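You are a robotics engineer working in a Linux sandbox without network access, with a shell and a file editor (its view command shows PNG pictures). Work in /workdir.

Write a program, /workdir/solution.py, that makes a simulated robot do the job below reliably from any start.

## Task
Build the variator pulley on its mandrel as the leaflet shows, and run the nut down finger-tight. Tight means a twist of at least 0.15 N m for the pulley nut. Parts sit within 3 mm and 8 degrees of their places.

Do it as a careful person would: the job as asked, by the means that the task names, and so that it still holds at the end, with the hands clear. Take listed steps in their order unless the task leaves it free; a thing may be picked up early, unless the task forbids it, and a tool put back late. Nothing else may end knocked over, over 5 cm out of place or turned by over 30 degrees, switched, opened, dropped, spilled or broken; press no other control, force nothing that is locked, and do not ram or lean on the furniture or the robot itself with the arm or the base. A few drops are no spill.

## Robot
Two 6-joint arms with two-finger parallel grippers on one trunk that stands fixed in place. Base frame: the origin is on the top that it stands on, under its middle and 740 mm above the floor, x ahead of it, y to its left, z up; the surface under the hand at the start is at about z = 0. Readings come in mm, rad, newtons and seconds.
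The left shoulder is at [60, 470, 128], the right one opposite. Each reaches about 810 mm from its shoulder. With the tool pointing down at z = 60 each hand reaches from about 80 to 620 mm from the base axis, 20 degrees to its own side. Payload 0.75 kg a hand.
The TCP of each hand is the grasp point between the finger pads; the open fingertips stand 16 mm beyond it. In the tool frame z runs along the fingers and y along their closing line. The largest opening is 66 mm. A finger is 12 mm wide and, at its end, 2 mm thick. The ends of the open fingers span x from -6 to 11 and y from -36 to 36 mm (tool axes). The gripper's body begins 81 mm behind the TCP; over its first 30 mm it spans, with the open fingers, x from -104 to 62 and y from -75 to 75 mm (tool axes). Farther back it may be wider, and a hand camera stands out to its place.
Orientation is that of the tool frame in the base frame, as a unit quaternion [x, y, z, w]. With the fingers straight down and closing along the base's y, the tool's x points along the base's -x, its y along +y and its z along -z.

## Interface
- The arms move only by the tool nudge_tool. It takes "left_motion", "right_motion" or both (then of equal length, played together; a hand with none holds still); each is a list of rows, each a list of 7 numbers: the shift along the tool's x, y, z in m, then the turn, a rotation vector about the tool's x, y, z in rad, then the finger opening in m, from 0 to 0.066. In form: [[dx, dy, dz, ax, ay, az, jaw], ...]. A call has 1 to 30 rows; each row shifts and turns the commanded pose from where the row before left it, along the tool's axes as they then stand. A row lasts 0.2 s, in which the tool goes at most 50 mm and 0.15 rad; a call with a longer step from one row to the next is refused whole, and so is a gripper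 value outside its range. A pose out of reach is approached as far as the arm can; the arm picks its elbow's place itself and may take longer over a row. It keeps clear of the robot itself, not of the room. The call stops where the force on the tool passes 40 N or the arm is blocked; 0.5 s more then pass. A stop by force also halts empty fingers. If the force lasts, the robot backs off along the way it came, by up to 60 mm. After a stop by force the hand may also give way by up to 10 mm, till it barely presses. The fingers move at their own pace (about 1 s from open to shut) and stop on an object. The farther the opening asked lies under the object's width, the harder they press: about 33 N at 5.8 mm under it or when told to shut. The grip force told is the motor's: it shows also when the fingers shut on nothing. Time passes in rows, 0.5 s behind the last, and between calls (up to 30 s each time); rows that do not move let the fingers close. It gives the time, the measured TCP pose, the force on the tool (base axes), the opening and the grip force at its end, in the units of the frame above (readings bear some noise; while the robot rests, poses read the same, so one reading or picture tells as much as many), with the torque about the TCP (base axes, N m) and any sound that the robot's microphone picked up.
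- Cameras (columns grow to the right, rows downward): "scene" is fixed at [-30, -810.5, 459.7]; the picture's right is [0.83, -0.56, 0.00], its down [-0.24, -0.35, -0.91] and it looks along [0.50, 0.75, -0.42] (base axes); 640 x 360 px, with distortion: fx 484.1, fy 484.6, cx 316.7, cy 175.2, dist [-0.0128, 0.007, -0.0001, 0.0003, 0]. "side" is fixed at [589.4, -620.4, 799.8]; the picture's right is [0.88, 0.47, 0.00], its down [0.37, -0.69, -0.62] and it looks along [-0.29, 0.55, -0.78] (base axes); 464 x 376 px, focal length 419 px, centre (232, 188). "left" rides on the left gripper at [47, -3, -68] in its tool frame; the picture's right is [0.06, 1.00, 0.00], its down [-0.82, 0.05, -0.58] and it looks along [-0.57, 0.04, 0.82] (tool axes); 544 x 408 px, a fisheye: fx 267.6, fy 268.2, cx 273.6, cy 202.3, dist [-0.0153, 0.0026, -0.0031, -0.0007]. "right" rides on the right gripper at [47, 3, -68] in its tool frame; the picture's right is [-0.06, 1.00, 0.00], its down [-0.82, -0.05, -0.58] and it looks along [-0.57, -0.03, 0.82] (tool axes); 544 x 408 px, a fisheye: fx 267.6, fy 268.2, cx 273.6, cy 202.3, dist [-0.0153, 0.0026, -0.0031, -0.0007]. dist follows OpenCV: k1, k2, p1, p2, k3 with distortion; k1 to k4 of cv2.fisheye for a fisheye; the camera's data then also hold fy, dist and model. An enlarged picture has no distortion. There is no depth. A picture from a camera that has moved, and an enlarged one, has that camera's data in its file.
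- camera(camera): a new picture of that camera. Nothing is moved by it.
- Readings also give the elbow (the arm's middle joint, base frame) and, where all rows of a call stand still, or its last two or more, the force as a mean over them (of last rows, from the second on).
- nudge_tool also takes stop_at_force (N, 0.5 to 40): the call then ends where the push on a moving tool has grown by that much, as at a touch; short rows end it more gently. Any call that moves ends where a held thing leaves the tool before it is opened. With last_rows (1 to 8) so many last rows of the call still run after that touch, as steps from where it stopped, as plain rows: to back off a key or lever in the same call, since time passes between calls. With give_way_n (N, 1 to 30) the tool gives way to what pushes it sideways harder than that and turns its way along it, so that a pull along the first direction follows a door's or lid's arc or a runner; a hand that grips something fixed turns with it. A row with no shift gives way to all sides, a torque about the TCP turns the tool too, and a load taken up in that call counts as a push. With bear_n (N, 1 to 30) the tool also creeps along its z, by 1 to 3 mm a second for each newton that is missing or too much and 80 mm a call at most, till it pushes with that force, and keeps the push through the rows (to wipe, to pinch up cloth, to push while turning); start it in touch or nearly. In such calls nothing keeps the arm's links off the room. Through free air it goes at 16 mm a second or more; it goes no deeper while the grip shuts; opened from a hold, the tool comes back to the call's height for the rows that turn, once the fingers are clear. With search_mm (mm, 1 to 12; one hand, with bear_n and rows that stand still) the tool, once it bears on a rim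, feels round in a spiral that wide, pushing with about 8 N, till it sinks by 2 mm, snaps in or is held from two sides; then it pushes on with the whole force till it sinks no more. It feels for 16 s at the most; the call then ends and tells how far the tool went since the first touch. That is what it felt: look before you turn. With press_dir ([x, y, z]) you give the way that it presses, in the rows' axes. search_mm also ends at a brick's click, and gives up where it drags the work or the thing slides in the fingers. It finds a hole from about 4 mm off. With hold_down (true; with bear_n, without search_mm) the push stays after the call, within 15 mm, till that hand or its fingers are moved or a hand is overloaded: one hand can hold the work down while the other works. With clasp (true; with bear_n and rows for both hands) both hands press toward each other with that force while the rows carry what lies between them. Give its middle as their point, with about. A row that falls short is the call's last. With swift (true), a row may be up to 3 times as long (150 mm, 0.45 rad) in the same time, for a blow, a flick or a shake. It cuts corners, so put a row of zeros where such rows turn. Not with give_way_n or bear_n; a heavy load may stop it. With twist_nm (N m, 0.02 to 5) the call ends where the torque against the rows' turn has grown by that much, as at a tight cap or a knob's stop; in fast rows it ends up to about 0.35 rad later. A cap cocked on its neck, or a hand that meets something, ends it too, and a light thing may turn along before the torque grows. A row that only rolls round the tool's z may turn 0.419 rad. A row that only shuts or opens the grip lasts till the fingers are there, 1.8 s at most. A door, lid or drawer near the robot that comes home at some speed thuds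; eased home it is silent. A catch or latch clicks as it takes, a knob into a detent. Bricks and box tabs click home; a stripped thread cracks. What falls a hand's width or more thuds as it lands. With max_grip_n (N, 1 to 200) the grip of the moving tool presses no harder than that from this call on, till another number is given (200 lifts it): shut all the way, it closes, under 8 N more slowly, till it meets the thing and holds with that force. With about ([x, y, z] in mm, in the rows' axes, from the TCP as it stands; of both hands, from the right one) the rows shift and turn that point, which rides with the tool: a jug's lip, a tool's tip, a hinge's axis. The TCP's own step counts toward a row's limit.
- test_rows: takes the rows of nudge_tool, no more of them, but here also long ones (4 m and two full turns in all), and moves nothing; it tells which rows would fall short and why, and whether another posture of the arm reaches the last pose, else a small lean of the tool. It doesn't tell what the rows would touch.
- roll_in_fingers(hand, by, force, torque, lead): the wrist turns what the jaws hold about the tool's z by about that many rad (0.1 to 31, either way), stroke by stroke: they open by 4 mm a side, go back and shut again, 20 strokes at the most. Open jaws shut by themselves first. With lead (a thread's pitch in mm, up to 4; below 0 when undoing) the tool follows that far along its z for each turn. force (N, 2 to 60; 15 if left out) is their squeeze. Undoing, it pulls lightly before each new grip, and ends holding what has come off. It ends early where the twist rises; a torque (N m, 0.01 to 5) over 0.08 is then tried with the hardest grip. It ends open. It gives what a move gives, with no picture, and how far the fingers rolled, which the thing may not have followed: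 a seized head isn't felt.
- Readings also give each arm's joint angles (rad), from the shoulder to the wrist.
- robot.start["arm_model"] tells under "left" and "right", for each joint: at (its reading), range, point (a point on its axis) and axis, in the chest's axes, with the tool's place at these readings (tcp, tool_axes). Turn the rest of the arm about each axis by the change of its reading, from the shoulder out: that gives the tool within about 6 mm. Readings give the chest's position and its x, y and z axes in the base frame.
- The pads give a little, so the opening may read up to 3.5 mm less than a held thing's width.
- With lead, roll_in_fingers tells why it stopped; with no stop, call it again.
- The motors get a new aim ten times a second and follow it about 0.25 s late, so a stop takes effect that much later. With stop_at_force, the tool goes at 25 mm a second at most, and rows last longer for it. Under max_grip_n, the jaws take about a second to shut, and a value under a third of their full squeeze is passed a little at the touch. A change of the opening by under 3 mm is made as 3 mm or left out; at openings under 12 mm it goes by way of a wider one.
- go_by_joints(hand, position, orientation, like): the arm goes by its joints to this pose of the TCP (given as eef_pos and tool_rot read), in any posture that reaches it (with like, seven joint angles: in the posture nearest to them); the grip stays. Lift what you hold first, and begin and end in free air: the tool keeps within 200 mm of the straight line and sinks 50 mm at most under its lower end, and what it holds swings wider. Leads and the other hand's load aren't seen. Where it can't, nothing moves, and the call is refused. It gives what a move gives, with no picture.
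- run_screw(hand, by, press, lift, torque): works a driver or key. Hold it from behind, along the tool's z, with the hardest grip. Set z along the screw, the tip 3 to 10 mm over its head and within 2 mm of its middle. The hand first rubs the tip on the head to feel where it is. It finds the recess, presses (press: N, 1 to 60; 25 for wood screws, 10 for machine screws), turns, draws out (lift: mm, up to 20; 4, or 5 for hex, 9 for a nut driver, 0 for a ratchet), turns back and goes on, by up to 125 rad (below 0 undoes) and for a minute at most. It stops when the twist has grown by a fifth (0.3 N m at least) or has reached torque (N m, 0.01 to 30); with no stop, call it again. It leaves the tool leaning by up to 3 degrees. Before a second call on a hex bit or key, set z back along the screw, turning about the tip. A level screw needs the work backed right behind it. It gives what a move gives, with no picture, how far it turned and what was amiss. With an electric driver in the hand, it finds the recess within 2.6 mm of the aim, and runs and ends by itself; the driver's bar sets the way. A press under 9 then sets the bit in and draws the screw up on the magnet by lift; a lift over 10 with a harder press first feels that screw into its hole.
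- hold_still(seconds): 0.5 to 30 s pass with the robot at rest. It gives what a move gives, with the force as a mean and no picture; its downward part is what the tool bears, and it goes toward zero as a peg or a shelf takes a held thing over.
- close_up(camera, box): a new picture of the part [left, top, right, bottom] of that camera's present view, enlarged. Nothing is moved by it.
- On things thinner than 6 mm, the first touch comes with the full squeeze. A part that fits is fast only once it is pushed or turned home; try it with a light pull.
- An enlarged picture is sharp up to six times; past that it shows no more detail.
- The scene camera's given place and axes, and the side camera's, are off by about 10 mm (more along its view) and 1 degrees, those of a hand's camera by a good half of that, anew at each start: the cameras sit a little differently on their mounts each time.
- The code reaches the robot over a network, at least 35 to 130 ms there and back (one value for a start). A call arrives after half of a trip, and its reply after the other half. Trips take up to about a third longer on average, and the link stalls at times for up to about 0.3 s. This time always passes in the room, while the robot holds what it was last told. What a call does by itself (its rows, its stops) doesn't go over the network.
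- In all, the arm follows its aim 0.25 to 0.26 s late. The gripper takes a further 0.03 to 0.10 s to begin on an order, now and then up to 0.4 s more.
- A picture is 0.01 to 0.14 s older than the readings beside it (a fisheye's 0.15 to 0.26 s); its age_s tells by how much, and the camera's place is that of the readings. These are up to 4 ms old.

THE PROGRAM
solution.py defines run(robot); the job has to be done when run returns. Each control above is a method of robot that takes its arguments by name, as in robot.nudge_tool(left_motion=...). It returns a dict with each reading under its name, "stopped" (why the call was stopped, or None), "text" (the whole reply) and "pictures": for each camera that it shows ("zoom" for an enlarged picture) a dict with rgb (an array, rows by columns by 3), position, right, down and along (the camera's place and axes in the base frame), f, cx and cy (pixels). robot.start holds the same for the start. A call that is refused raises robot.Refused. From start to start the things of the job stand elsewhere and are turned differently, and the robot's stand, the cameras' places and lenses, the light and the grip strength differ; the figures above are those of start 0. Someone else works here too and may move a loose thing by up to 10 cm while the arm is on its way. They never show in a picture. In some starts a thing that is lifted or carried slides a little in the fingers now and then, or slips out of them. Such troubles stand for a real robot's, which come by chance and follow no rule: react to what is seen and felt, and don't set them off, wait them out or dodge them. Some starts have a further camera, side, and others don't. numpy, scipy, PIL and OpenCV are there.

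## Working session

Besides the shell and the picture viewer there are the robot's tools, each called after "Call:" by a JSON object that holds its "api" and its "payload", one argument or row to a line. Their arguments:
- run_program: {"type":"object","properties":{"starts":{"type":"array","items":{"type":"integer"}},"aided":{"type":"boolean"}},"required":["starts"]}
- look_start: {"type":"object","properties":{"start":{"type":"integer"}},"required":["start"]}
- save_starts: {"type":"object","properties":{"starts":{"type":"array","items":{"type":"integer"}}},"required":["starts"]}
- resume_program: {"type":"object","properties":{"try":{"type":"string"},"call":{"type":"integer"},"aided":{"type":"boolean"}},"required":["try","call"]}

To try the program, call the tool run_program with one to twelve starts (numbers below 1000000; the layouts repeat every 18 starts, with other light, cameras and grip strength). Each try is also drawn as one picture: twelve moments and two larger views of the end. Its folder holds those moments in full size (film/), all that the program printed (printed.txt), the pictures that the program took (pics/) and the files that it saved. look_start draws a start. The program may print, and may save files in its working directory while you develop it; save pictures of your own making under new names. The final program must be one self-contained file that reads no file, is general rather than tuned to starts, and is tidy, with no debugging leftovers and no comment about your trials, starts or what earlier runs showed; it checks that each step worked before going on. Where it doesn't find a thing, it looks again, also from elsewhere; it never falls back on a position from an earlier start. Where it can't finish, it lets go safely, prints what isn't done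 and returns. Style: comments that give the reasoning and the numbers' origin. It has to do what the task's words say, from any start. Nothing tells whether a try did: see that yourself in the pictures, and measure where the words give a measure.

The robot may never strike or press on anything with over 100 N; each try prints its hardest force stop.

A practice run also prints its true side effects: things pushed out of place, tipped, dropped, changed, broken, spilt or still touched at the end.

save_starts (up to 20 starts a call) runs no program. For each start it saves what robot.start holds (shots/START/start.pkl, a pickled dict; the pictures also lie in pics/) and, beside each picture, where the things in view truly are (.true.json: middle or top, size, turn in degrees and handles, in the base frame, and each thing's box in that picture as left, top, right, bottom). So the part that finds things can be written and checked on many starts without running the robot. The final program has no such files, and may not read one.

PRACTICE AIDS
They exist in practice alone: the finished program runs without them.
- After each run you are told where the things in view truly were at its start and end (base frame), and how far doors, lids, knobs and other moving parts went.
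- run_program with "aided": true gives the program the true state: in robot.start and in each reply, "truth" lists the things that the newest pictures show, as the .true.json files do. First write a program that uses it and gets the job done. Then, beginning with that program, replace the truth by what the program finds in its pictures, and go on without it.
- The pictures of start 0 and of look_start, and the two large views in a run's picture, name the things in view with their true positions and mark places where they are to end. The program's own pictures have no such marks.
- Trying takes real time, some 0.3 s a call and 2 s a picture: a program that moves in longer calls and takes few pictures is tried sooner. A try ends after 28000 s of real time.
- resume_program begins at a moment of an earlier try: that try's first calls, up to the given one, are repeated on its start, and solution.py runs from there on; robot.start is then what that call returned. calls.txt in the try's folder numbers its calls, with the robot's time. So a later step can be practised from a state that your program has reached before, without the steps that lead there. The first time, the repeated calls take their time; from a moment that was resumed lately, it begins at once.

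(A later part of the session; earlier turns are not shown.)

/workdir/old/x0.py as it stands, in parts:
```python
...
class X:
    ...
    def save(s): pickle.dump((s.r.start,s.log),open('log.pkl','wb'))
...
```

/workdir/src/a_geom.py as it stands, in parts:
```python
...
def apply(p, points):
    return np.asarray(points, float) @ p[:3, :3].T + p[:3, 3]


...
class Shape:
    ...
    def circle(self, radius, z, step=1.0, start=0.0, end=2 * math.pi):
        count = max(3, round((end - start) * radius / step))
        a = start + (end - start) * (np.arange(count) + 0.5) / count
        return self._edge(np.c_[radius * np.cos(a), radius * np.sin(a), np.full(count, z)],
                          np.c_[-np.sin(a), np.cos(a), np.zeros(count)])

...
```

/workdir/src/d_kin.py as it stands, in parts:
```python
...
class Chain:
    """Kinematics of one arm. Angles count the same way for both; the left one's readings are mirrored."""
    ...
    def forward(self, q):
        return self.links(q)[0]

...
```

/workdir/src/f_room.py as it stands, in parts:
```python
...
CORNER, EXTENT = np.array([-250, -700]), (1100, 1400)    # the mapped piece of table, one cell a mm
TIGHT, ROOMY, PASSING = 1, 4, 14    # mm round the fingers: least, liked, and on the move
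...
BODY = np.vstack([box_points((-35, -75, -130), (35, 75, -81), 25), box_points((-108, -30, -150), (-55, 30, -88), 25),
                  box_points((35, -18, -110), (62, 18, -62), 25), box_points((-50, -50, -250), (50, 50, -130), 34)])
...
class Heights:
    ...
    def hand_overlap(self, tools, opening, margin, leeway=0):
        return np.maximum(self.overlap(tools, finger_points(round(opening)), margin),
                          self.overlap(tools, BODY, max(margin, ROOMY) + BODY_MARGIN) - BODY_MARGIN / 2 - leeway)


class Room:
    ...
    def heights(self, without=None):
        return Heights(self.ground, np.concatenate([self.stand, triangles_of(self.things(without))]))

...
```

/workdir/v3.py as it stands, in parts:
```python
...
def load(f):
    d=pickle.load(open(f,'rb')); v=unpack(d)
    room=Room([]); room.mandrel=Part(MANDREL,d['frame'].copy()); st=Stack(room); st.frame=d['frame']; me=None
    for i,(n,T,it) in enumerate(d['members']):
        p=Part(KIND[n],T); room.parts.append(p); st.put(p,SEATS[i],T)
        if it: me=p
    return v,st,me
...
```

```bash
cd /workdir && cat src/j_lookout.py src/k_stack.py
```

```text
# --------------------------------------------------------------------------
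# Finding the things, and finding them again.
# --------------------------------------------------------------------------

# Where the hands chart the table from (x, and how far they lean back): high enough to clear the leaflet.
STATIONS = ((340, -18), (320, 0), (190, 0), (110, 22))
LEAST_COLOUR = 0.4      # share of a part that shows its colour, for all its highlights and a roller's brass ends
LARGE, SMALL = (FACE, PLATE), (BUSH, GUIDE, WASHER, NUT)


class Lookout:
    def __init__(self, hands, room):
        self.hands, self.room = hands, room

    def chart_table(self, y=220):
        charts = []
        for hand in self.hands:
            for x, lean in STATIONS:
                with contextlib.suppress(Setback):
                    hand.travel(pose((x, np.sign(hand.chain.shoulder[1]) * y, 290), spin(Y, lean * DEG) @ DOWN))
                    charts.append(Chart(hand))
            hand.table = np.median([chart.view.table for chart in charts if chart.hand is hand] or [hand.table], axis=0)
        return charts

    def survey(self):
        """Calibrate the hands, and learn where the mandrel, the leaflet, the trays and the parts are."""
        for hand in self.hands:
            hand.park()
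            hand.find_fingers()
        for y in (220, 150, 290):
            charts = self.chart_table(y)
            if charts and self.find_fixtures(charts):
                return self.sweep(charts)
        raise Setback('the mandrel was not found')

    def find_fixtures(self, charts):
        room, rough = self.room, []
        for hand in self.hands:     # until they are calibrated, the two hands' charts don't agree
            own = [chart for chart in charts if chart.hand is hand] or charts
            leaflet = self.find_leaflet(own)
            blue = mosaic(own, triangles_of([leaflet] if leaflet else [])) == BLUE
            rough.append((*find_pattern(blue, base_pattern, np.arange(-90, 90, 5) * DEG), leaflet, hand))
        score, place, room.leaflet, first = max(rough, key=lambda r: r[0])
        say('rough', [(round(float(r[0]), 2), r[1][:2, 3]) for r in rough])  # DBG
        if score < 0.15:
            return False
        room.mandrel = Part(MANDREL, place)
        room.ground = ground_heights(mosaic(charts, triangles_of(room.things())), room.mandrel)
        calibration = Calibration(self.hands, room.mandrel)
        if not (calibration.run(first) and calibration.run(first.other)):
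            return False
        for chart in charts:
            chart.lay_flat()
        room.leaflet = self.find_leaflet(charts)
        colours = mosaic(charts, triangles_of(room.things()))
        room.ground = ground_heights(colours, room.mandrel)
        self.find_tray(colours)
        return True

    def find_tray(self, colours):
        """The fingers have to fit between what stands on the narrow tray, so see which way round it lies."""
        score, place = find_pattern(np.isin(colours, (WOOD, BRASS)), tray_pattern, np.arange(-90, 90, 3) * DEG)
        sides = []
        for _ in range(3 if score > 0.5 else 0):
            with contextlib.suppress(Setback):
                view = self.visit(place[:3, 3], 220, 25, sides).look(place[:3, 3], 105)
                sides.append(unit(place[:3, 3] - view.eye))
                best, other = best_fits(view, TRAY, [place, place @ turned(Z * math.pi)], [8, 8, 2, 1, 1, 3], 10)
                say('tray', round(score, 2), best[1:], other[1:], best.pose[:3, 3] - self.room.mandrel.pose[:3, 3], heading(best.pose[:, 0]) / DEG)  # DBG
                keep('tray', view, [(TRAY.shape, best.pose)])  # DBG
                if best.match > 0.5 and best.support > other.support + 20:
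                    return self.room.add_tray(upright(best.pose[:3, 3] * (1, 1, 0), heading(best.pose[:, 0])))

    @staticmethod
    def find_leaflet(charts):
        score, place = find_pattern(mosaic(charts) == WHITE, foot_pattern, np.arange(-42, 43, 3) * DEG)
        if score < 0.4:
            return None
        fit = fit_edges([Sight(chart.view, LEAFLET.shape) for chart in charts], place, [15, 15, 1, 0.3, 0.3, 3],
                        reaches=(16, 10, 6, 4))
        return Part(LEAFLET, upright(fit.pose[:3, 3] * (1, 1, 0), heading(fit.pose[:, 0])))

    def missing(self):
        return [kind for kind in KINDS if sum(part.kind is kind for part in self.room.parts) < kind.count]

    def sweep(self, charts):
        """Look closely at what the charts show and the known things don't explain, till no part is missing."""
        room, dismissed = self.room, []
        while self.missing():
            known = np.concatenate([room.stand, triangles_of(room.things())])
            blobs = [blob for chart in charts for blob in chart.blobs(known)
                     if self.kinds_of(blob) and room.ground_at(blob.place) < 100
                     and all(norm(blob.place - other.place) > 0.4 * min(blob.size, other.size) + 4 for other in dismissed)]
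            if not blobs:
                return
            # Large parts first, since their hubs look like small ones.
            blob = min(blobs, key=lambda blob: blob.doubt - 2 * (blob.size > 80) - 0.3 * (blob.colour != GREY))
            if not self.examine(blob.place, blob.size, self.kinds_of(blob)):
                dismissed.append(blob)

    def kinds_of(self, blob):
        kinds = {RED: (ROLLER,), BRASS: (WASHER,)}.get(blob.colour, LARGE * (blob.size > 56) + SMALL * (blob.size < 80))
        return [kind for kind in kinds if kind in self.missing()]

    def visit(self, point, distance, slant, unlike=(), without=None):
        """Take the hand that does it best to where it sees a point at about that slant, from a new side."""
        options = []
        for hand in self.hands:
            tools, cost, sights = hand.viewpoints(point, distance, without)
            cost = cost + ((np.arccos(-sights[:, 2]) / DEG - slant) / 10) ** 2 + 2 * hand.parked
            cost += sum(4 * np.exp(6 * (sights @ earlier - 1)) for earlier in unlike)
            cost += 0.2 * np.nan_to_num(np.abs(hand.chain.inverse(tools) - hand.q)).max(axis=1)
            options += [(cost[i], hand, tools[i]) for i in np.argsort(cost)[:2] if cost[i] < np.inf]
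        for _, hand, tool in sorted(options, key=lambda option: option[0]):
            with contextlib.suppress(Setback):
                hand.travel(tool)
                return hand
        raise Setback('the place cannot be seen')

    def examine(self, place, size, kinds):
        """Find out which part lies at a place, and how. A close call is looked at again from another side."""
        room, sides, best = self.room, [], None
        place = place * (1, 1, 0) + Z * room.ground_at(place)
        for _ in range(3):
            try:
                hand = self.visit(place + Z * 10, 170 if size < 60 else 210, 30, sides)
            except Setback:
                break
            view = hand.look(place + Z * 10, max(size / 2, *(kind.radius for kind in kinds)) + 20)
            sides.append(unit(place - view.eye))
            found = self.identify(view, place, kinds)
            say('examine', place, size, [(kind.name, round(fit.match, 2), round(fit.support)) for fit, kind in found[:3]])  # DBG
            if not found or found[0][0].match < 0.5:
                break
            fit, kind = found[0]
            rivals = [f.support for f, k in found if k is not kind or kind.mismatch(f.pose, fit.pose)[1] > 25]
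            lead = fit.support - max(rivals, default=0)
            if fit.match > 0.6 and fit.support > 65 and (not best or lead > best[0]):
                best = lead, Part(kind, fit.pose)
                if lead > 15:
                    break
        if best:
            room.parts.append(best[1])
        return bool(best)

    def identify(self, view, place, kinds, tilt=2):
        """Fits of these kinds in all ways that they can lie near a place, the best first."""
        near = [thing for thing in self.room.things() if norm(thing.middle - place) < thing.kind.radius + 90]
        hiding, found = triangles_of(near), []
        for kind in kinds:
            taken = [thing.middle for thing in near if thing.kind is kind or thing in self.room.loose(thing.kind)]
            for up in kind.rests:
                guesses = kind.resting(up, place, 10 * DEG)
                lean = max(tilt, 8 * (kind is WASHER))      # the washer may lie on a pocket's rim
                reach = 20 + 0.3 * kind.radius
                found += [(fit, kind) for fit in best_fits(view, kind, guesses, [reach, reach, 4, lean, lean, 10], reach,
                                                           hiding, keep=3 if len(guesses) > 20 else 2)
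                          if all(norm(apply(fit.pose, kind.middle) - middle) > 8 for middle in taken)
                          and view.coloured(kind, fit.pose, hiding) > LEAST_COLOUR]
        return sorted(found, key=lambda f: -f[0].support)

    def find_on(self, view, kind, places):
        """Find a part at one of some places off the table, where it may lie aslant."""
        found = [fit for place in places for fit, _ in self.identify(view, place, [kind], tilt=12)[:1]]
        say('find_on', [(round(fit.match, 2), round(fit.support)) for fit in found])  # DBG
        best = max(found, key=lambda fit: fit.support, default=None)
        if best and best.match > 0.68 and best.support > 80:
            keep('find_on', view, [(kind.shape, best.pose)])  # DBG
            self.room.parts.append(Part(kind, best.pose))

    def search_round(self, kind, place):
        """Chart the table round a place from high above, twice if need be, to find a missing part."""
        sides = []
        for _ in range(2):
            if kind in self.missing():
                with contextlib.suppress(Setback):
                    hand = self.visit(place * (1, 1, 0), 300, 5, sides)
                    sides.append(unit(place - hand.camera[:3, 3]))
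                    self.sweep([Chart(hand)])


# --------------------------------------------------------------------------
# The pulley on its mandrel.
# --------------------------------------------------------------------------

class Seat:
    """A place in the stack's frame, and how far above it a part that comes down first meets something."""

    def __init__(self, kind, placement, entry):
        self.kind, self.pose, self.entry = kind, placement, entry


PLATE_Z = SEAT_Z + BUSH_HEIGHT
WASHER_Z = PLATE_Z + PLATE_HEIGHT
TIGHT_Z = WASHER_Z + WASHER_HEIGHT      # the nut's foot when it is run down
THREAD_Z = 98.2                         # and when it rests on the start of the thread
MOST_OFFSET = 2 * DEG                   # between notch and rib: 1.3 mm, which a guide's tapered ends can make up
SEATS = ([Seat(BUSH, pose(Z * SEAT_Z), TIP_Z - SEAT_Z), Seat(FACE, pose(Z * SEAT_Z), BUSH_HEIGHT)]
         # A roller lies across its channel, at the inner end of the slope.
         + [Seat(ROLLER, turned(Z * a * DEG) @ pose((26.8, 0, SEAT_Z + 23.4), spin(X, 90 * DEG)), 9) for a in range(30, 360, 60)]
         + [Seat(PLATE, pose(Z * PLATE_Z), TIP_Z - PLATE_Z)]
         + [Seat(GUIDE, turned(Z * a * DEG) @ pose((37.1, 0, SEAT_Z + 25.5)), 12.5) for a in range(0, 360, 120)]
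         + [Seat(WASHER, pose(Z * WASHER_Z), TIP_Z - WASHER_Z), Seat(NUT, pose(Z * THREAD_Z), TIP_Z - THREAD_Z)])


class Stack:
    """Its frame stands at the mandrel's foot, with x toward a rib of the sliding face."""

    def __init__(self, room):
        self.room = room
        # As the leaflet draws it, and ahead by the 3 degrees that tightening the nut drags the pulley round.
        self.frame = room.mandrel.pose @ turned(Z * -87 * DEG)

    @property
    def middle(self):
        return apply(self.frame, Z * 70)

    def distance(self, point):
        return norm((point - self.middle)[:2])

    def empty_seats(self, kind=None):
        return [seat for seat in SEATS if kind in (None, seat.kind) and all(part.seat is not seat for part in self.room.parts)]

    def model(self, without=None):
        """Rollers, guides and the nut have play, so they only hide things; their edges would mislead."""
        shape = Shape().add(POST, np.eye(4))
        for part in self.room.built():
            if part is not without:
                shape.add(part.kind.shape, part.in_frame, edges=part.kind not in (ROLLER, GUIDE, NUT))
        return Kind('stack', 1, shape, [Z], 3)

    def put(self, part, seat, in_frame):
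        part.seat, part.in_frame, part.pose = seat, in_frame, self.frame @ in_frame

    def look(self, hand):
        return hand.look(self.middle, 62)

    def locate(self, view, height, hiding=NOTHING):
        """Set the frame by a picture, so that it is right at that height for the hand that took it."""
        turns = (0, -5, 5, -10, 10, -20, 20) if self.room.built(FACE) else (0,)
        point, model = apply(self.frame, Z * height), self.model()
        fit = best_fits(view, model, [self.frame @ turned(Z * a * DEG) for a in turns],
                        [10, 10, 5, 0.4, 0.4, 6], 12, hiding, keep=len(turns), frame=pose(point))[0]
        say('  stack', round(fit.match, 2), round(fit.support), apply(fit.pose, Z * height) - point, difference(fit.pose, self.frame)[3:] / DEG)  # DBG
        keep('stack', view, [(model.shape, fit.pose)])  # DBG
        if fit.match < 0.5:
            raise Setback('the mandrel does not look as it should')
        self.frame = upright(apply(fit.pose, Z * height) - Z * height, heading(fit.pose[:, 0]))
        self.room.mandrel.pose[:3, 3] = self.frame[:3, 3]
        for part in self.room.built():
            part.pose = self.frame @ part.in_frame

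    def inspect(self, view, part, spread, steps=(np.eye(4),)):
        """Fit a part against the rest, from where it should be or from such steps off it. The pose is told in the frame."""
        dump('inspect', view, self, part)  # DBG
        self.locate(view, part.middle[2])
        hiding = apply(self.frame, self.model(without=part).shape.triangles)
        scale = view.scale(part.middle)
        fit = max((fit_edges([Sight(view, part.kind.shape, hiding)], part.pose @ step, spread, pose(part.middle),
                             reaches=(2.5 * scale, 1.7 * scale, scale, 3, 2)) for step in steps), key=lambda fit: fit.match)
        keep('seated', view, [(part.kind.shape, fit.pose), (self.model(without=part).shape, self.frame)])  # DBG
        # An empty channel or notch has much the same edges as a full one, but not its colour.
        coloured = view.coloured(part.kind, fit.pose, hiding)
        say('   colour', round(coloured, 2))  # DBG
        fit = fit._replace(match=fit.match * (coloured > LEAST_COLOUR))
        return fit._replace(pose=inv(self.frame) @ part.kind.equivalent(fit.pose, part.pose))

    def confirms(self, view, part):
        """Whether a picture shows a part in its seat.

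        One picture tells little about depth. The post or a rib holds a part sideways, so
        what is off is taken to be its height; only a roller could be off sideways instead.
        """
        kind, seat = part.kind, part.seat.pose
        fit = self.inspect(view, part, [1.5, 1.5, 0.2, 1.5, 1.5, 2] if kind is ROLLER else [0.4, 0.4, 3, 3, 3, 4])
        there = kind.equivalent(fit.pose, seat)
        shift, tilt = kind.mismatch(there, seat)[0], angle_between(there[:3, 2], seat[:3, 2])
        say('  SEATED', kind.name, round(fit.match, 2), round(fit.support), round(shift, 1), round(tilt / DEG, 1), difference(there, seat) / [1, 1, 1, DEG, DEG, DEG])  # DBG
        good = fit.match > 0.63 and fit.support > 45 and shift < 3.2 and tilt < 7 * DEG
        if good and kind in (PLATE, NUT):
            self.put(part, part.seat, upright(seat[:3, 3], heading(there[:, 0])))
        if good and kind is PLATE:
            self.check_ribs(view, part)
        return good

    def check_ribs(self, view, plate):
        """The plate counts as loose, to be put on anew, unless its notches stand over the ribs."""
        face, hiding = self.room.built(FACE)[0], np.concatenate([plate.triangles, apply(self.frame, POST.triangles)])
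        fit = max((fit_edges([Sight(view, FACE.shape, hiding)], face.pose @ turned(Z * a * DEG), [0.3, 0.3, 0.3, 0.1, 0.1, 2],
                             pose(face.middle), reaches=(6, 4, 3, 2)) for a in range(-8, 9, 2)), key=lambda fit: fit.support)
        self.frame = self.frame @ turned(Z * heading((inv(face.pose) @ fit.pose)[:, 0]))
        plate.in_frame = inv(self.frame) @ plate.pose
        say('  RIBS', round(fit.match, 2), round(heading(plate.in_frame[:, 0]) / DEG, 1))  # DBG
        if abs(heading(plate.in_frame[:, 0])) > MOST_OFFSET:
            plate.seat = None

    def adopt(self, view, kind):
        """Take in a missing part if a picture shows it in an empty seat."""
        for seat in self.empty_seats(kind):
            part = Part(kind, self.frame @ seat.pose)
            self.put(part, seat, seat.pose)
            self.room.parts.append(part)
            with contextlib.suppress(Setback):
                if self.confirms(view, part):
                    return True
            self.room.parts.remove(part)
        return False

    def perches(self, kind):
        """Where a part may have come to rest on the pulley: caught on the post, or lying on top."""
        ring = apply(self.frame, [polar(33, a * DEG) for a in range(30, 360, 60)])
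        seat = self.empty_seats(kind)[0]
        foot = seat.pose[2, 3]
        on_post = [] if kind in (ROLLER, GUIDE) else apply(self.frame, Z * np.arange(foot, foot + seat.entry + 4, 8)[:, None])
        return [*on_post, *(ring + Z * self.room.heights().under(ring)[:, None])]
```

```bash
cd /workdir && cat dev.py && cat > z1.py <<'E'
import dev
from dev import *
d='runs/028_start82/'
L=pickle.load(open(d+'arm.pkl','rb'))
for l in L[-22:]: print(l[0],np.round(l[5],3),l[6],l[10])
R=pickle.load(open(d+'room.pkl','rb')); print(R['offsets'])
import glob
s=pickle.load(open('shots/10/start.pkl','rb')); c=Chain(s,'left'); print(c.limits)
E
python z1.py; cat src/l_plan.py
```

```text
import glob,json,pickle,os
for _f in sorted(glob.glob('/workdir/src/[a-y]_*.py')): exec(compile(open(_f).read(),_f,'exec'))
from PIL import Image
np.set_printoptions(precision=2,suppress=True,linewidth=200)
def pic(f):
    d=json.load(open(f[:-4]+'.json')); d['rgb']=np.array(Image.open(f).convert('RGB')); return d
def draw(view,items,scale=1,color=(0,255,255),im=None):
    if im is None: im=cv2.resize(view.rgb,None,fx=scale,fy=scale,interpolation=cv2.INTER_CUBIC)
    for shape,T in items:
        hid=np.concatenate([np.zeros((0,3,3))]+[apply(t,s.triangles) for s,t in items if s is not shape])
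        p,t=view.edge_samples(shape,T,hid)
        for u in (view.pixels(p)+.5)*scale-.5:
            cv2.circle(im,(int(round(u[0])),int(round(u[1]))),0 if scale<2 else 1,color,-1)
    return im
def tile(ims,cols,out):
    h=max(i.shape[0] for i in ims);w=max(i.shape[1] for i in ims);rows=-(-len(ims)//cols)
    M=np.zeros((rows*h,cols*w,3),np.uint8)
    for k,i in enumerate(ims): M[k//cols*h:k//cols*h+i.shape[0],k%cols*w:k%cols*w+i.shape[1]]=i
    Image.fromarray(M).save(out)
def shapefit(make,par,free,views,poses,reaches,group=None,verbose=True):
    """fit shape parameters + one object pose per group of views"""
    par=dict(par); poses=[p.copy() for p in poses]; group=group or list(range(len(views)))
    for reach in reaches:
        sh=make(**par); shs=[]
        for k in free:
            shs.append(make(**{**par,k:par[k]+1e-4}))
        n=len(free)+6*len(poses); H=np.eye(n)*1e-3; g=np.zeros(n); rows=[]
        for v,gi in zip(views,group):
            T=poses[gi]; eye=apply(inv(T),v.eye)
            P,Tn=sh.samples(eye); seen=v.sees(apply(T,P),apply(T,sh.triangles))
            P,Tn=P[seen],Tn[seen]; W=apply(T,P)
            px,nr=v.edge_normals(W,Tn@T[:3,:3].T)
            off,st=v.find_edges(px,nr,reach)
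            J=np.zeros((len(P),n))
            for j,s2 in enumerate(shs):
                P2=s2.samples(eye)[0]
                if len(P2)!=len(seen): P2=2*sh.samples(eye)[0]-make(**{**par,free[j]:par[free[j]]-1e-4}).samples(eye)[0]
                J[:,j]=np.sum((v.pixels(apply(T,P2[seen]))-px)*nr,1)/1e-4
            for j in range(6):
                d=np.zeros(6);d[j]=1e-4
                J[:,len(free)+6*gi+j]=np.sum((v.pixels(apply(displaced(T,d),P))-px)*nr,1)/1e-4
            rows.append((J,off,st))
        J,off,st=[np.vstack(a) for a in zip(*rows)]
        x=np.zeros(n); damp=np.r_[np.full(len(free),.05),np.tile([.01,.01,.01,100,100,100],len(poses))]
        for sp in [reach/2,reach/2,reach/3,reach/3,reach/4,reach/4]:
            sp=max(sp,.7)
            w=edge_weights(off-(J@x)[:,None],st,sp); ws=w.sum(1)
            x=np.linalg.solve(J.T@(J*ws[:,None])/sp**2+np.diag(damp),J.T@(w*off).sum(1)/sp**2)
        for j,k in enumerate(free): par[k]+=x[j]
        poses=[displaced(T,x[len(free)+6*i:][:6]) for i,T in enumerate(poses)]
    C=np.linalg.inv(J.T@(J*ws[:,None])/sp**2+np.diag(damp))
    if verbose: print('match',ws.mean().round(2),'rms',np.sqrt((w*(off-(J@x)[:,None])**2).sum()/w.sum()).round(2),{k:(round(float(par[k]),2),round(float(C[j,j]**.5),2)) for j,k in enumerate(free)})
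    return par,poses
def pnp(view,pts,px,T):
    from scipy.optimize import least_squares
    r=least_squares(lambda x:np.r_[(view.pixels(apply(displaced(T,x),pts))-px).ravel(),x[3:]*10],np.zeros(6)); return displaced(T,r.x)
COL=[(220,0,0),(0,140,0),(0,0,230),(200,140,0),(160,0,160),(0,160,160),(0,0,0)]
def plot(series,title='',size=(400,300),lines=False,xl=None,yl=None):
    W,H=size; im=np.full((H,W,3),255,np.uint8); A=np.vstack([np.c_[x,y] for x,y in series])
    lo,hi=A.min(0),A.max(0)
    if xl: lo[0],hi[0]=xl
    if yl: lo[1],hi[1]=yl
    sp=np.maximum(hi-lo,1e-9); lo=lo-.05*sp; sp=sp*1.1
    f=lambda x,y:(int((x-lo[0])/sp[0]*W),int(H-(y-lo[1])/sp[1]*H))
    for k in (0,1):
        st=10**np.floor(np.log10(sp[k]/4)); st*= 1 if sp[k]/st<12 else 2 if sp[k]/st<24 else 5
        for v in np.arange(np.ceil(lo[k]/st),(lo[k]+sp[k])/st)*st:
            c=(150,)*3 if abs(v)<1e-9 else (225,)*3
            if k==0: u=f(v,0)[0]; cv2.line(im,(u,0),(u,H),c); cv2.putText(im,'%g'%v,(u+2,H-3),0,.35,(0,0,0))
            else: u=f(0,v)[1]; cv2.line(im,(0,u),(W,u),c); cv2.putText(im,'%g'%v,(2,u-2),0,.35,(0,0,0))
    for i,(x,y) in enumerate(series):
        P=[f(a,b) for a,b in zip(x,y)]
        for p in P: cv2.circle(im,p,2,COL[i%7],-1)
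        if lines: cv2.polylines(im,[np.int32(P)],False,COL[i%7])
    cv2.putText(im,title,(40,14),0,.5,(0,0,0)); return im
def say(*a): print(*a)
def keep(*a): pass
def dump(*a): pass
def dump_hold(*a): pass
ARMLOG=[]
def unpack(d):
    v=View.__new__(View); rgb=cv2.imdecode(d['jpg'],1); v.lens=Lens.__new__(Lens); v.lens.__dict__=d['lens']; v.camera=d['camera']; v.rgb=rgb
    v.tone = cv2.GaussianBlur(np.sqrt(np.float32(rgb) + 4), (0, 0), 0.8); v.blockers=d['blockers']; v.maps={}; v.table=d.get('table',np.zeros(3)); return v
KIND={k.name:k for k in KINDS+[MANDREL,LEAFLET]}
Fit.__module__='dev'
left [ 0.17 -0.38  2.71 -0.01  0.79 -0.74] True None
left [ 0.18 -0.37  2.71 -0.01  0.77 -0.73] True None
left [ 0.18 -0.49  2.66 -0.01  0.93 -0.73] True ramp plate
left [ 0.18 -0.61  2.54 -0.01  1.17 -0.73] True ramp plate
left [ 0.19 -0.67  2.41 -0.01  1.37 -0.73] True ramp plate
left [ 0.19 -0.69  2.35 -0.01  1.44 -0.73] True ramp plate
left [ 0.19 -0.69  2.32 -0.01  1.47 -0.73] True ramp plate
left [ 0.2  -0.7   2.29 -0.01  1.51 -0.72] True ramp plate
left [ 0.19 -0.69  2.26 -0.01  1.54 -0.72] True ramp plate
left [ 0.2  -0.67  2.23 -0.01  1.58 -0.73] True ramp plate
left [ 0.19 -0.66  2.19 -0.01  1.61 -0.73] True ramp plate
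left [ 0.19 -0.65  2.16 -0.01  1.64 -0.73] True ramp plate
left [ 0.19 -0.65  2.13 -0.02  1.68 -0.73] True ramp plate
left [ 0.19 -0.64  2.1  -0.02  1.71 -0.73] True ramp plate
left [ 0.19 -0.64  2.07 -0.02  1.74 -0.73] True ramp plate
left [ 0.18 -0.64  2.03 -0.02  1.77 -0.74] True ramp plate
left [ 0.19 -0.63  2.   -0.02  1.8  -0.73] True ramp plate
left [ 0.19 -0.62  1.96 -0.02  1.83 -0.73] True ramp plate
left [ 0.19 -0.61  1.92 -0.02  1.86 -0.73] True ramp plate
left [ 0.19 -0.6   1.88 -0.02  1.9  -0.73] True ramp plate
left [ 0.2  -0.59  1.84 -0.02  1.93 -0.73] True ramp plate
right [-0.02 -0.37  1.81  0.01  1.75  0.03] True None
[array([ 0.01,  0.  , -0.  ,  0.01,  0.03, -0.06]), array([ 0.02,  0.  , -0.  , -0.02, -0.04, -0.03])]
[[-1.34  1.34]
 [-1.82  1.22]
 [ 0.03  3.11]
 [-3.05  3.05]
 [ 0.    2.2 ]
 [-3.05  3.05]]


# --------------------------------------------------------------------------
# Choosing hand and grip. Where no grip does for both picking up and building
# in, the part is set down on the way, to change hands or to be turned.
# --------------------------------------------------------------------------

SPARE, SNUG = 8, 4  # mm by which the fingers open wider than the part: as a rule, and where room is short
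SLACK = 2           # mm that the fingers may come to rest higher than planned
HOVER = 25          # mm above a part, or above its place, at which the hand stops to look
CROWDED = 105       # mm from the mandrel, within which the sliding face may stand in the fingers' way
STOP_COST = 4.0     # setting a part down is worth as much as leaning the hand by 60 degrees once
SEAT_WEIGHT = 3     # building in is finer work than picking up

# Where no grip has room, the fingers come askew, round their own line or leaning sideways, and open
# wider; and the gripper's body may come closer to things by some leeway.
Skew = collections.namedtuple('Skew', 'turn wider leeway cost')
SQUARE = Skew(np.eye(4), 0, 0, 0)
SKEWS = [Skew(turned(X * lean * DEG, TIP[:3, 3]) @ turned(TIP[:3, 2] * yaw * DEG, TIP[:3, 3]),
              round(abs(lean) / 5 + min(abs(yaw), 25) / 5), 4, 2 + abs(lean) / 5 + abs(yaw) / 15)
         for lean in (0, -15, 15) for yaw in (0, -15, 15, -30, 30)]
# The cost of the whole way, the part's pose to go by, and the number of the grip.
Pick = collections.namedtuple('Pick', 'cost plan hand placement grip skew')


class Plan:
    def __init__(self, hands, room, part, seat, entry):
        self.hands, self.room, self.part, self.kind, self.seat, self.entry = hands, room, part, part.kind, seat, entry
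        self.heights = room.heights(part)

    def efforts(self, hand, places, grips, widths, rise=0, leeway=0):
        """Cost of holding the part at each place, in each of its like poses, with each grip."""
        tools = places[:, None, None] @ self.kind.symmetries[:, None] @ grips
        cost = np.full(tools.shape[:3], np.inf)
        sane = (tools[..., 2, 2] < -0.45) & (abs(tools[..., 2, 1]) < 0.3)    # from above, closing about level
        cost[sane] = np.maximum(hand.chain.strain(tools[sane]), hand.chain.strain(raised(tools[sane], rise + 6)))
        # Higher up the hand may lean where the arm is too short, but no joint may come to its end.
        hover = hand.chain.inverse(raised(tools[sane], max(rise + 20, HOVER + self.kind.radius)))
        cost[sane] += np.where(hand.chain.allows(hover) | np.isnan(hover[:, ELBOW]), 0, np.inf)
        for width in set(widths):
            free = np.isfinite(cost) & (widths == width)
            if free.any():
                tight = self.heights.hand_overlap(tools[free], width + SNUG, TIGHT, leeway)
                roomy = self.heights.hand_overlap(tools[free], width + SPARE, ROOMY)
                cost[free] += np.where(tight <= SLACK, 0.3 * tight.clip(0) + 0.06 * roomy.clip(0, 10), np.inf)
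        for failed in hand.failures:
            cost += 3.0 * ((np.linalg.norm(tools[..., :3, 3] - failed[:3, 3], axis=-1) < 20)
                           & (np.sum(tools[..., :3, :3] * failed[:3, :3], axis=(-1, -2)) > 1 + 2 * math.cos(25 * DEG)))
        return cost

    def for_all_grips(self, places, rise=0, skew=SQUARE):
        grips, widths = self.kind.grips @ skew.turn, self.kind.widths + skew.wider
        return np.array([self.efforts(hand, places, grips, widths, rise, skew.leeway) for hand in self.hands])

    def direct(self):
        """Cost of building the part in, by hand and grip."""
        cost = SEAT_WEIGHT * self.for_all_grips(self.seat[None], self.entry).min(axis=(1, 2))
        cost[:, self.kind.final:] = np.inf
        return cost

    def free_spots(self):
        """Places on the bare table, the best first; closest together where both hands reach."""
        clear = cv2.distanceTransform(np.uint8(self.heights.maps[0] < 1), cv2.DIST_L2, 5)
        grid = np.array(list(itertools.product(range(130, 480, 10), range(-340, 341, 10), [0])))
        room = clear[tuple((grid[:, :2] - CORNER).T)] - self.kind.radius
        room[np.linalg.norm(grid - self.room.mandrel.pose[:3, 3], axis=1) < CROWDED] = 0
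        reach = np.max([np.linalg.norm(grid - hand.chain.shoulder, axis=1) for hand in self.hands], axis=0)
        spots = []
        for i in np.argsort(reach - 2 * np.minimum(room, 40)):
            if room[i] > 8 and all(norm(grid[i] - spot) > 45 + 0.4 * abs(spot[1]) for spot in spots):
                spots.append(grid[i])
        return spots

    def stops(self):
        """Poses on the table, what it costs from each of them on, and what it costs on from each hand and grip."""
        kind = self.kind
        places = np.concatenate([np.zeros((0, 4, 4))] + [kind.resting(up, spot, 30 * DEG) for spot in self.free_spots()
                                                         for up in kind.rests[:kind.steady]])
        there, onward = self.for_all_grips(places).min(axis=2), self.direct
        for _ in range(4):
            values = STOP_COST + (there + onward[:, None]).min(axis=(0, 2))
            onward = np.minimum(onward, (there + values[:, None]).min(axis=1, initial=np.inf))
        return places, values, onward

    def first_grip(self, indirect, skew=SQUARE):
        """The cheapest way to begin, straight to the seat or by way of the table."""
        cost = self.for_all_grips(self.part.pose[None], skew=skew)[:, 0] + (self.stops[2] if indirect else self.direct)[:, None]
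        cost += np.array([0.3 * hand.parked for hand in self.hands])[:, None, None]
        hand, same, grip = np.unravel_index(cost.argmin(), cost.shape)
        return Pick(cost.min() + skew.cost, self, self.hands[hand], self.part.pose @ self.kind.symmetries[same], grip, skew)

    def as_held(self, hand, places, rise=0):
        """Cost of taking the part, as it is really held, to each place in each of its like poses."""
        return self.efforts(hand, places, inv(hand.hold)[None], self.kind.widths[[hand.grip]], rise)[..., 0]

    def best_stop(self, hand, values):
        """The cost and the pose of the best place to set the held part down, given the cost on from each."""
        places = self.stops[0]
        cost = self.as_held(hand, places) + np.reshape(values, (-1, 1))
        if cost.min(initial=np.inf) == np.inf:
            return np.inf, None
        stop, same = np.unravel_index(cost.argmin(), cost.shape)
        return cost.min(), places[stop] @ self.kind.symmetries[same]

    def any_stop(self, hand):
        """Somewhere to put the held part; if it can't be stood on a face, then as it hangs."""
        cost, place = self.best_stop(hand, 0)
        if cost < np.inf:
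            return place
        place = hand.tool @ hand.hold
        corners = apply(place, self.kind.corners)
        places = pose(self.free_spots() - np.r_[corners[:, :2].mean(axis=0), corners[:, 2].min()]) @ place
        return places[np.argmin(self.as_held(hand, places)[:, 0].clip(0, 99) + 0.3 * np.arange(len(places)))]

    def destination(self, hand, regrip):
        """Where to take the held part, and whether that is its seat."""
        cost = SEAT_WEIGHT * self.as_held(hand, self.seat[None], self.entry)[0]
        if regrip or hand.grip >= self.kind.final:
            cost += np.inf
        if cost.min() > STOP_COST:
            by_stop, place = self.best_stop(hand, self.stops[1])
            if by_stop < cost.min():
                return place, False
        if cost.min() == np.inf:
            return self.any_stop(hand), False
        return self.seat @ self.kind.symmetries[cost.argmin()], True
```

```bash
cd /workdir && cat src/i_chart.py && cat > z1.py <<'E'
import dev
from dev import *
d='runs/028_start82/'
L=pickle.load(open(d+'arm.pkl','rb'))
R=pickle.load(open(d+'room.pkl','rb'))
s=pickle.load(open('shots/10/start.pkl','rb')); c=Chain(s,'left'); c.offsets=R['offsets'][0]
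g=np.float32(cv2.imdecode(R['ground'],-1))/10
room=Room([c,Chain(s,'right')]); room.ground=g
H=room.heights()
im=cv2.cvtColor(np.uint8(np.clip(H.maps[0]*2,0,255)),cv2.COLOR_GRAY2RGB)
for l in L[-22:-1:4]:
    T=c.forward(l[5]+c.offsets); print(T[:3,3],H.hand_overlap(T[None],23,ROOMY))
for p in apply(T,BODY): cv2.circle(im,(int(p[1]-CORNER[1]),int(p[0]-CORNER[0])),1,(255,0,0),-1)
Image.fromarray(im[::-1,::-1]).resize((980,770)).save('/tmp/m.png')
E
python z1.py
```

```text
# --------------------------------------------------------------------------
# Wide pictures laid flat on the table, to see roughly where things are.
# --------------------------------------------------------------------------

CELL, CHART_Z = 2, 10.0    # mm; the plane is at half a small part's height
CELLS = np.stack(np.meshgrid(*(c + np.arange(0, e, CELL) for c, e in zip(CORNER, EXTENT)), CHART_Z, indexing='ij'),
                 axis=-1)[:, :, 0]
UNSEEN, TABLE, WOOD, BLUE, RED, BRASS, GREY, WHITE = range(8)
Blob = collections.namedtuple('Blob', 'place size colour doubt')


def disc(radius):
    return cv2.getStructuringElement(cv2.MORPH_ELLIPSE, (2 * round(radius / CELL) + 1,) * 2)


def paint(polygons):
    """The cells under polygons given in the base frame."""
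    mask = np.zeros(CELLS.shape[:2], np.uint8)
    for corners in np.int32(np.round((polygons[..., :2] - CORNER)[..., ::-1] * 16 / CELL)):
        cv2.fillConvexPoly(mask, corners, 1, shift=4)
    return mask


class Chart:
    def __init__(self, hand):
        if hand.read('grip_width') < FULL_OPENING - 3:
            hand.set_fingers(FULL_OPENING)
        self.hand, self.angles, self.view = hand, hand.angles, hand.look()
        self.lay_flat()

    def lay_flat(self):
        """Sort each cell by its colour. The greenest third of the picture is taken to be the table."""
        hand, view = self.hand, self.view
        tool = hand.chain.forward(self.angles + hand.chain.offsets)
        view.camera = tool @ hand.mount
        view.blockers = apply(tool, fingers_shape(FULL_OPENING).triangles)
        pixels = view.pixels(CELLS)
        fingers = np.zeros(view.rgb.shape[:2], np.uint8)
        for side in (-1, 1):    # each finger hides its outline and the picture's corner below it
            outline = view.pixels(apply(tool, np.vstack([finger_ring(FULL_OPENING, side, b) for b in range(0, 71, 10)])))
            outline = np.vstack([outline, view.lens.size * (0.5 + side / 2, 1), view.lens.size * (0.5 + side / 4, 1)])
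            cv2.fillConvexPoly(fingers, cv2.convexHull(np.int32(outline)), 1)
        self.steepness = -unit(CELLS - view.eye)[..., 2]
        seen = view.lens.shows(pixels) & (self.steepness > 0.5) & (lookup(cv2.dilate(fingers, np.ones((15, 15))), pixels) == 0)
        tints = view.tints(pixels)[seen]
        view.table = view.table + np.median(tints[tints[:, 0] <= np.percentile(tints[:, 0], 35)], axis=0)
        pale, warm, bright = np.moveaxis(view.tints(pixels), -1, 0)
        # Stains on the table are pale by up to 0.07, bare metal and paper by 0.15 to 0.2.
        self.colours = np.select([~seen, (pale > 0.3) & (warm > 0.5), (warm > 0.35) & (pale < 0.05), warm > 0.33,
                                  (warm < -0.35) & (bright + pale + warm / 2 < 0.3), pale < 0.1, bright > 0.2],
                                 [UNSEEN, RED, BRASS, WOOD, BLUE, TABLE, WHITE], GREY)

    def covered(self, triangles):
        """The cells that these triangles stand in front of."""
        eye = self.view.eye
        drop = np.maximum(eye[2] - triangles[..., 2:], 40)
        return paint(eye + (triangles - eye) * (eye[2] - CHART_Z) / drop)

    def blobs(self, known):
        """Patches that are neither the table, a tray nor one of the known things."""
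        free = cv2.dilate(self.covered(known), disc(6)) == 0
        near_edge = cv2.dilate(np.uint8((self.colours == UNSEEN) | ~free), disc(2)) > 0
        for colour, mask in ((RED, self.colours == RED), (BRASS, self.colours == BRASS), (GREY, self.colours >= GREY)):
            mask = cv2.morphologyEx(cv2.morphologyEx(np.uint8(mask & free), cv2.MORPH_CLOSE, disc(2)), cv2.MORPH_OPEN, disc(2))
            count, labels, stats, middles = cv2.connectedComponentsWithStats(mask)
            for i in range(1, count):
                area, size = stats[i, 4] * CELL ** 2, int(stats[i, 2:4].max()) * CELL
                # From a guide seen end on to the sliding face seen aslant; stains and cracks are long and thin.
                if area > max(110, 0.25 * size ** 2) and size < 170:
                    cell = tuple(np.int32(np.round(middles[i][::-1])))
                    doubt = (1 - self.steepness[cell]) + near_edge[labels == i].any() + 2 * (area < 170)
                    yield Blob(CELLS[cell], size, colour, doubt)


def mosaic(charts, hiding=NOTHING):
    """Each cell's colour from the chart that sees it most steeply, past what hides it."""
    colours = np.array([np.where(cv2.dilate(chart.covered(hiding), disc(6)), UNSEEN, chart.colours) for chart in charts])
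    best = np.argmax(np.where(colours == UNSEEN, 0, [chart.steepness for chart in charts]), axis=0)
    return np.take_along_axis(colours, best[None], 0)[0]


def find_pattern(mask, pattern, yaws):
    """How well, and at what pose, a pattern of wanted (1) and unwanted (-1) cells fits best."""
    mask = np.float32(mask[::2, ::2])
    offsets = np.stack(np.meshgrid(*[np.arange(-66, 67) * 2 * CELL] * 2, 0, indexing='ij'), axis=-1)[:, :, 0]
    best = 0.0, None
    for yaw in yaws:
        x, y, _ = np.moveaxis(offsets @ spin(Z, yaw), -1, 0)
        weights = np.float32(pattern(x, y))
        score = cv2.filter2D(mask, -1, weights / np.sum(weights > 0), borderType=cv2.BORDER_CONSTANT)
        if score.max() > best[0]:
            best = score.max(), upright(CELLS[::2, ::2].reshape(-1, 3)[score.argmax()] * (1, 1, 0), yaw)
    return best


def base_pattern(x, y):
    """The mandrel's blue base, with the fixed face over its middle."""
    outside, radius = np.maximum(abs(x) - 64, abs(y) - 74), np.hypot(x, y)
    return 1.0 * ((outside < 0) & (radius > 56)) - (radius < 40) - ((outside > 2) & (outside < 16))


def tray_pattern(x, y):
    """The narrow tray's board, with bare table round it."""
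    outside = np.maximum(abs(x) - 25, abs(y) - 107)
    return 1.0 * (outside < 0) - ((outside > 2) & (outside < 16))


def foot_pattern(x, y):
    """The leaflet's lower margin, with bare table before it and beside it."""
    return (1.0 * ((x > 0) & (x < 24) & (abs(y) < 208)) - ((x < 0) & (x > -20) & (abs(y) < 208))
            - ((x > 0) & (x < 40) & (abs(y) > 220) & (abs(y) < 255)))


def ground_heights(colours, mandrel):
    """Heights of what parts may stand on, and of the walls round the table."""
    trays = cv2.morphologyEx(np.uint8(np.isin(colours, (WOOD, RED, BRASS))), cv2.MORPH_CLOSE, disc(8))
    ground = TRAY_Z * cv2.morphologyEx(trays, cv2.MORPH_OPEN, disc(12))
    ground = np.maximum(ground, 9.6 * paint(apply(mandrel.pose, rectangle(-65, 65, -75, 75, 0))[None]))
    table = cv2.morphologyEx(np.uint8(colours == TABLE), cv2.MORPH_OPEN, disc(16))
    inside = cv2.fillConvexPoly(np.zeros_like(table), cv2.convexHull(cv2.findNonZero(table)), 1)
    # Next to the robot the table ends in the open.
    ground[(inside == 0) & (CELLS[..., 0] > 420) | (CELLS[..., 1] > 620)] = 600
    return np.float32(np.kron(ground, np.ones((CELL, CELL))))
[219.88 500.14  23.18] [-3.8]
[214.7  501.48 151.31] [367.89]
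[211.94 501.5  198.79] [320.74]
[212.8  500.88 231.06] [291.66]
[211.71 499.65 267.43] [255.66]
[211.19 500.28 306.25] [218.04]
```

View /tmp/m.png

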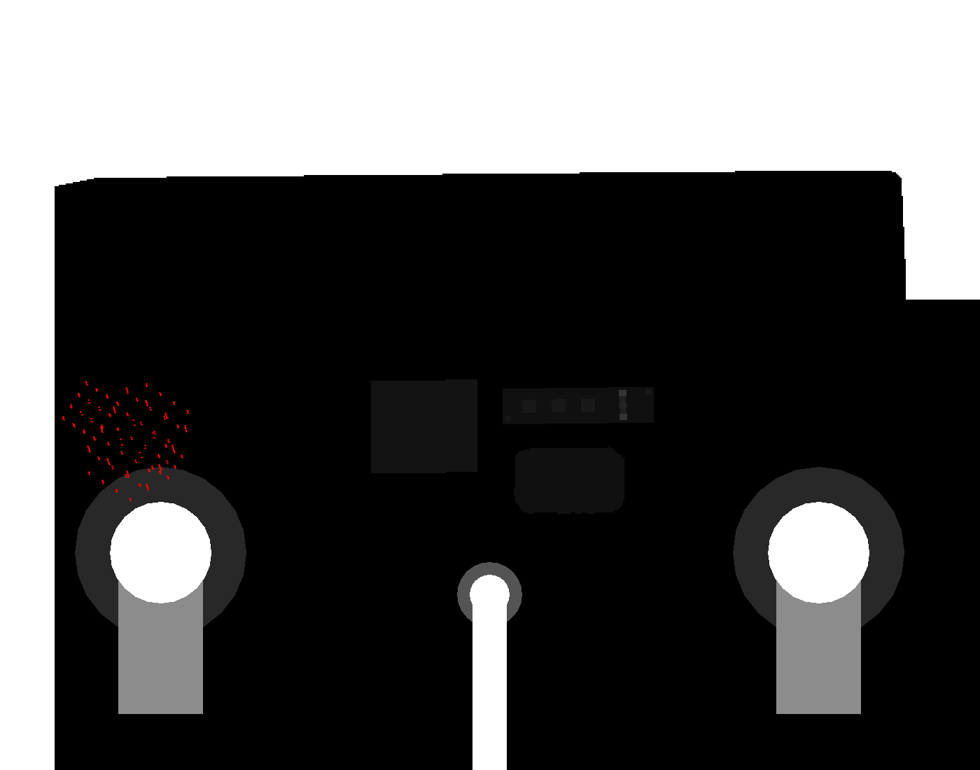

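```bash
cd /workdir && for s in 68 73; do echo == $s; grep -v "\[k" runs/028_start$s/out.txt | cut -c1-200 | grep -B14 -A14 "missed it\|fell short" | head -90; done
```

```text
== 68
  stack 0.8 236 [0.28 0.09 0.15] [ 0.04 -0.04  0.  ]
   colour 1.0
  SEATED steel bush 0.8 135 0.1 0.1 [-0.06 -0.09  0.1  -0.09  0.01  0.  ]
choose sliding face 3.9 right 36 skew [0. 0. 0.] [179.04 165.44  17.64] 288.1
  hover 0.79 377 [-0.61 -0.05 -0.2  -0.08  0.06  0.18]
  colour 0.95
   creep 72.7 0.19
   creep 38.2 0.66
   creep 17.9 0.88
   creep 9.2 0.39
   creep 0.5 0.67
   sink 0.0 [0.74 0.77 3.48] [5.8, 18.4, -0.9]
   sink -1.5 [ 1.1   0.12 -2.26] [-5.4, -11.2, 0.3]
  grip 33.6 29.2 [ 0.64 -0.2  -3.4 ]
SETBACK the fingers missed it
choose sliding face 4.2 right 8 skew [0. 0. 0.] [178.45 165.42  17.44] 306.4
  hover 0.82 398 [-0.36  0.1  -0.16  0.32  0.02 -0.44]
  colour 0.96
   creep 84.8 1.19
   creep 41.3 0.32
   creep 17.2 2.55
   creep 10.0 1.29
   creep 5.3 1.97
   creep 0.5 2.65
   creep 6.3 1.40
   creep 5.7 0.66
   creep 2.2 0.38
   sink 1.2 [-1.04  0.06 -0.32] [-3.1, -8.3, 1.6]
  grip 26.7 28.7 [-0.28  0.66 -0.43]
== 73
survey 233.3 [('sliding face', array([214.56, -50.5 ,  20.37])), ('ramp plate', array([254.67, 117.54,   6.16])), ('roller', array([ 293.86, -222.07,   17.57])), ('roller', array([ 331.47, -221.72,   
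choose steel bush 4.4 left 4 skew [0. 0. 0.] [214.78 305.66  16.84] 245.6
  hover 0.81 176 [-0.23  0.56  0.73 -0.15  0.24  0.  ]
  colour 1.0
   creep 44.8 2.72
   creep 19.0 0.51
   creep 6.5 0.25
   creep 1.8 0.56
   sink 0.8 [-0.44  0.14  1.33] [1.2, 0.8, 5.5]
   sink -0.7 [-0.64  0.34 -1.06] [1.1, 1.3, 4.3]
  grip 18.3 33.3 [-0.77  0.46 -1.52]
   firm 0.83 156  moved 0.84 155
  hold 0.83 156 [-0.17  0.31  0.37 -0.17  0.07  0.09] 18.3
deliver left True [392.01 -61.11  44.4 ] lean 28
SETBACK the left hand fell short
deliver left True [392.01 -61.11  44.4 ] lean 28
  stack 0.84 118 [0.2  0.82 0.18] [-0.1   0.02  0.  ]
   firm 0.83 153  moved 0.83 153
  hold 0.83 153 [ 0.19 -0.07 -0.18  0.11  0.04 -0.06] 18.3
   creep 11.5 0.64
   creep 5.1 0.43
   creep 0.0 0.69
   sink 54.5 [ 0.13 -0.49 54.03] [13.5, -18.1, 0.7]
   sink 49.5 [ 0.13 -0.31 51.64] [-1.4, 1.2, 2.4]
   sink 44.5 [ 0.61 -0.1  46.12] [2.3, -3.6, 3.7]
   sink 39.5 [ 0.74 -0.19 40.89] [1.9, -3.9, 3.6]
   sink 34.5 [-0.04 -0.78 35.82] [1.4, -2.6, 4.0]
   sink 29.5 [-0.03 -0.85 32.57] [1.5, -2.2, 4.2]
   sink 24.5 [-0.13 -0.68 26.76] [1.2, -2.7, 3.1]
--
   sink -6.0 [ 0.01 -0.63 -0.03] [1.9, -0.1, 9.0]
  stack 0.79 214 [-0.29 -0.7   0.09] [-0.26  0.04 -0.  ]
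   colour 1.0
  SEATED steel bush 0.8 137 0.5 0.2 [ 0.11  0.07 -0.47  0.1   0.16  0.  ]
choose sliding face 0.5 right 57 skew [0. 0. 0.] [214.56 -50.5   20.37] 300.5
  hover 0.78 409 [ 0.15  0.06 -0.61  0.13 -0.15 -0.06]
  colour 0.96
   creep 73.0 1.08
   creep 34.0 1.04
   creep 15.1 1.29
   creep 6.6 0.59
   creep 1.7 0.58
   sink 0.7 [ 0.38 -0.12  0.97] [0.5, 1.6, 3.3]
  grip 0.0 26.5 [ 0.12 -0.28 -1.01]
SETBACK the fingers missed it
choose sliding face 0.2 right 3 skew [0. 0. 0.] [214.66 -50.48  19.75] 323.3
  hover 0.19 -215 [-9.64 13.47 10.53  7.83 -3.2   9.04]
  colour 0.99
SETBACK it is not as it was
search sliding face [214.66 -50.48  19.75]
examine [140. -48.   0.] 118 [('sliding face', 0.79, 410), ('sliding face', 0.79, 410)]
choose sliding face 0.2 right 12 skew [0. 0. 0.] [140.43 -50.92  19.98] 335.2
  hover 0.82 432 [-0.36 -0.42  0.09  0.09  0.17  0.15]
  colour 0.96
   creep 76.1 0.75
   creep 37.6 1.68
   creep 17.3 0.47
   creep 7.5 0.91
   creep 2.7 1.02
```

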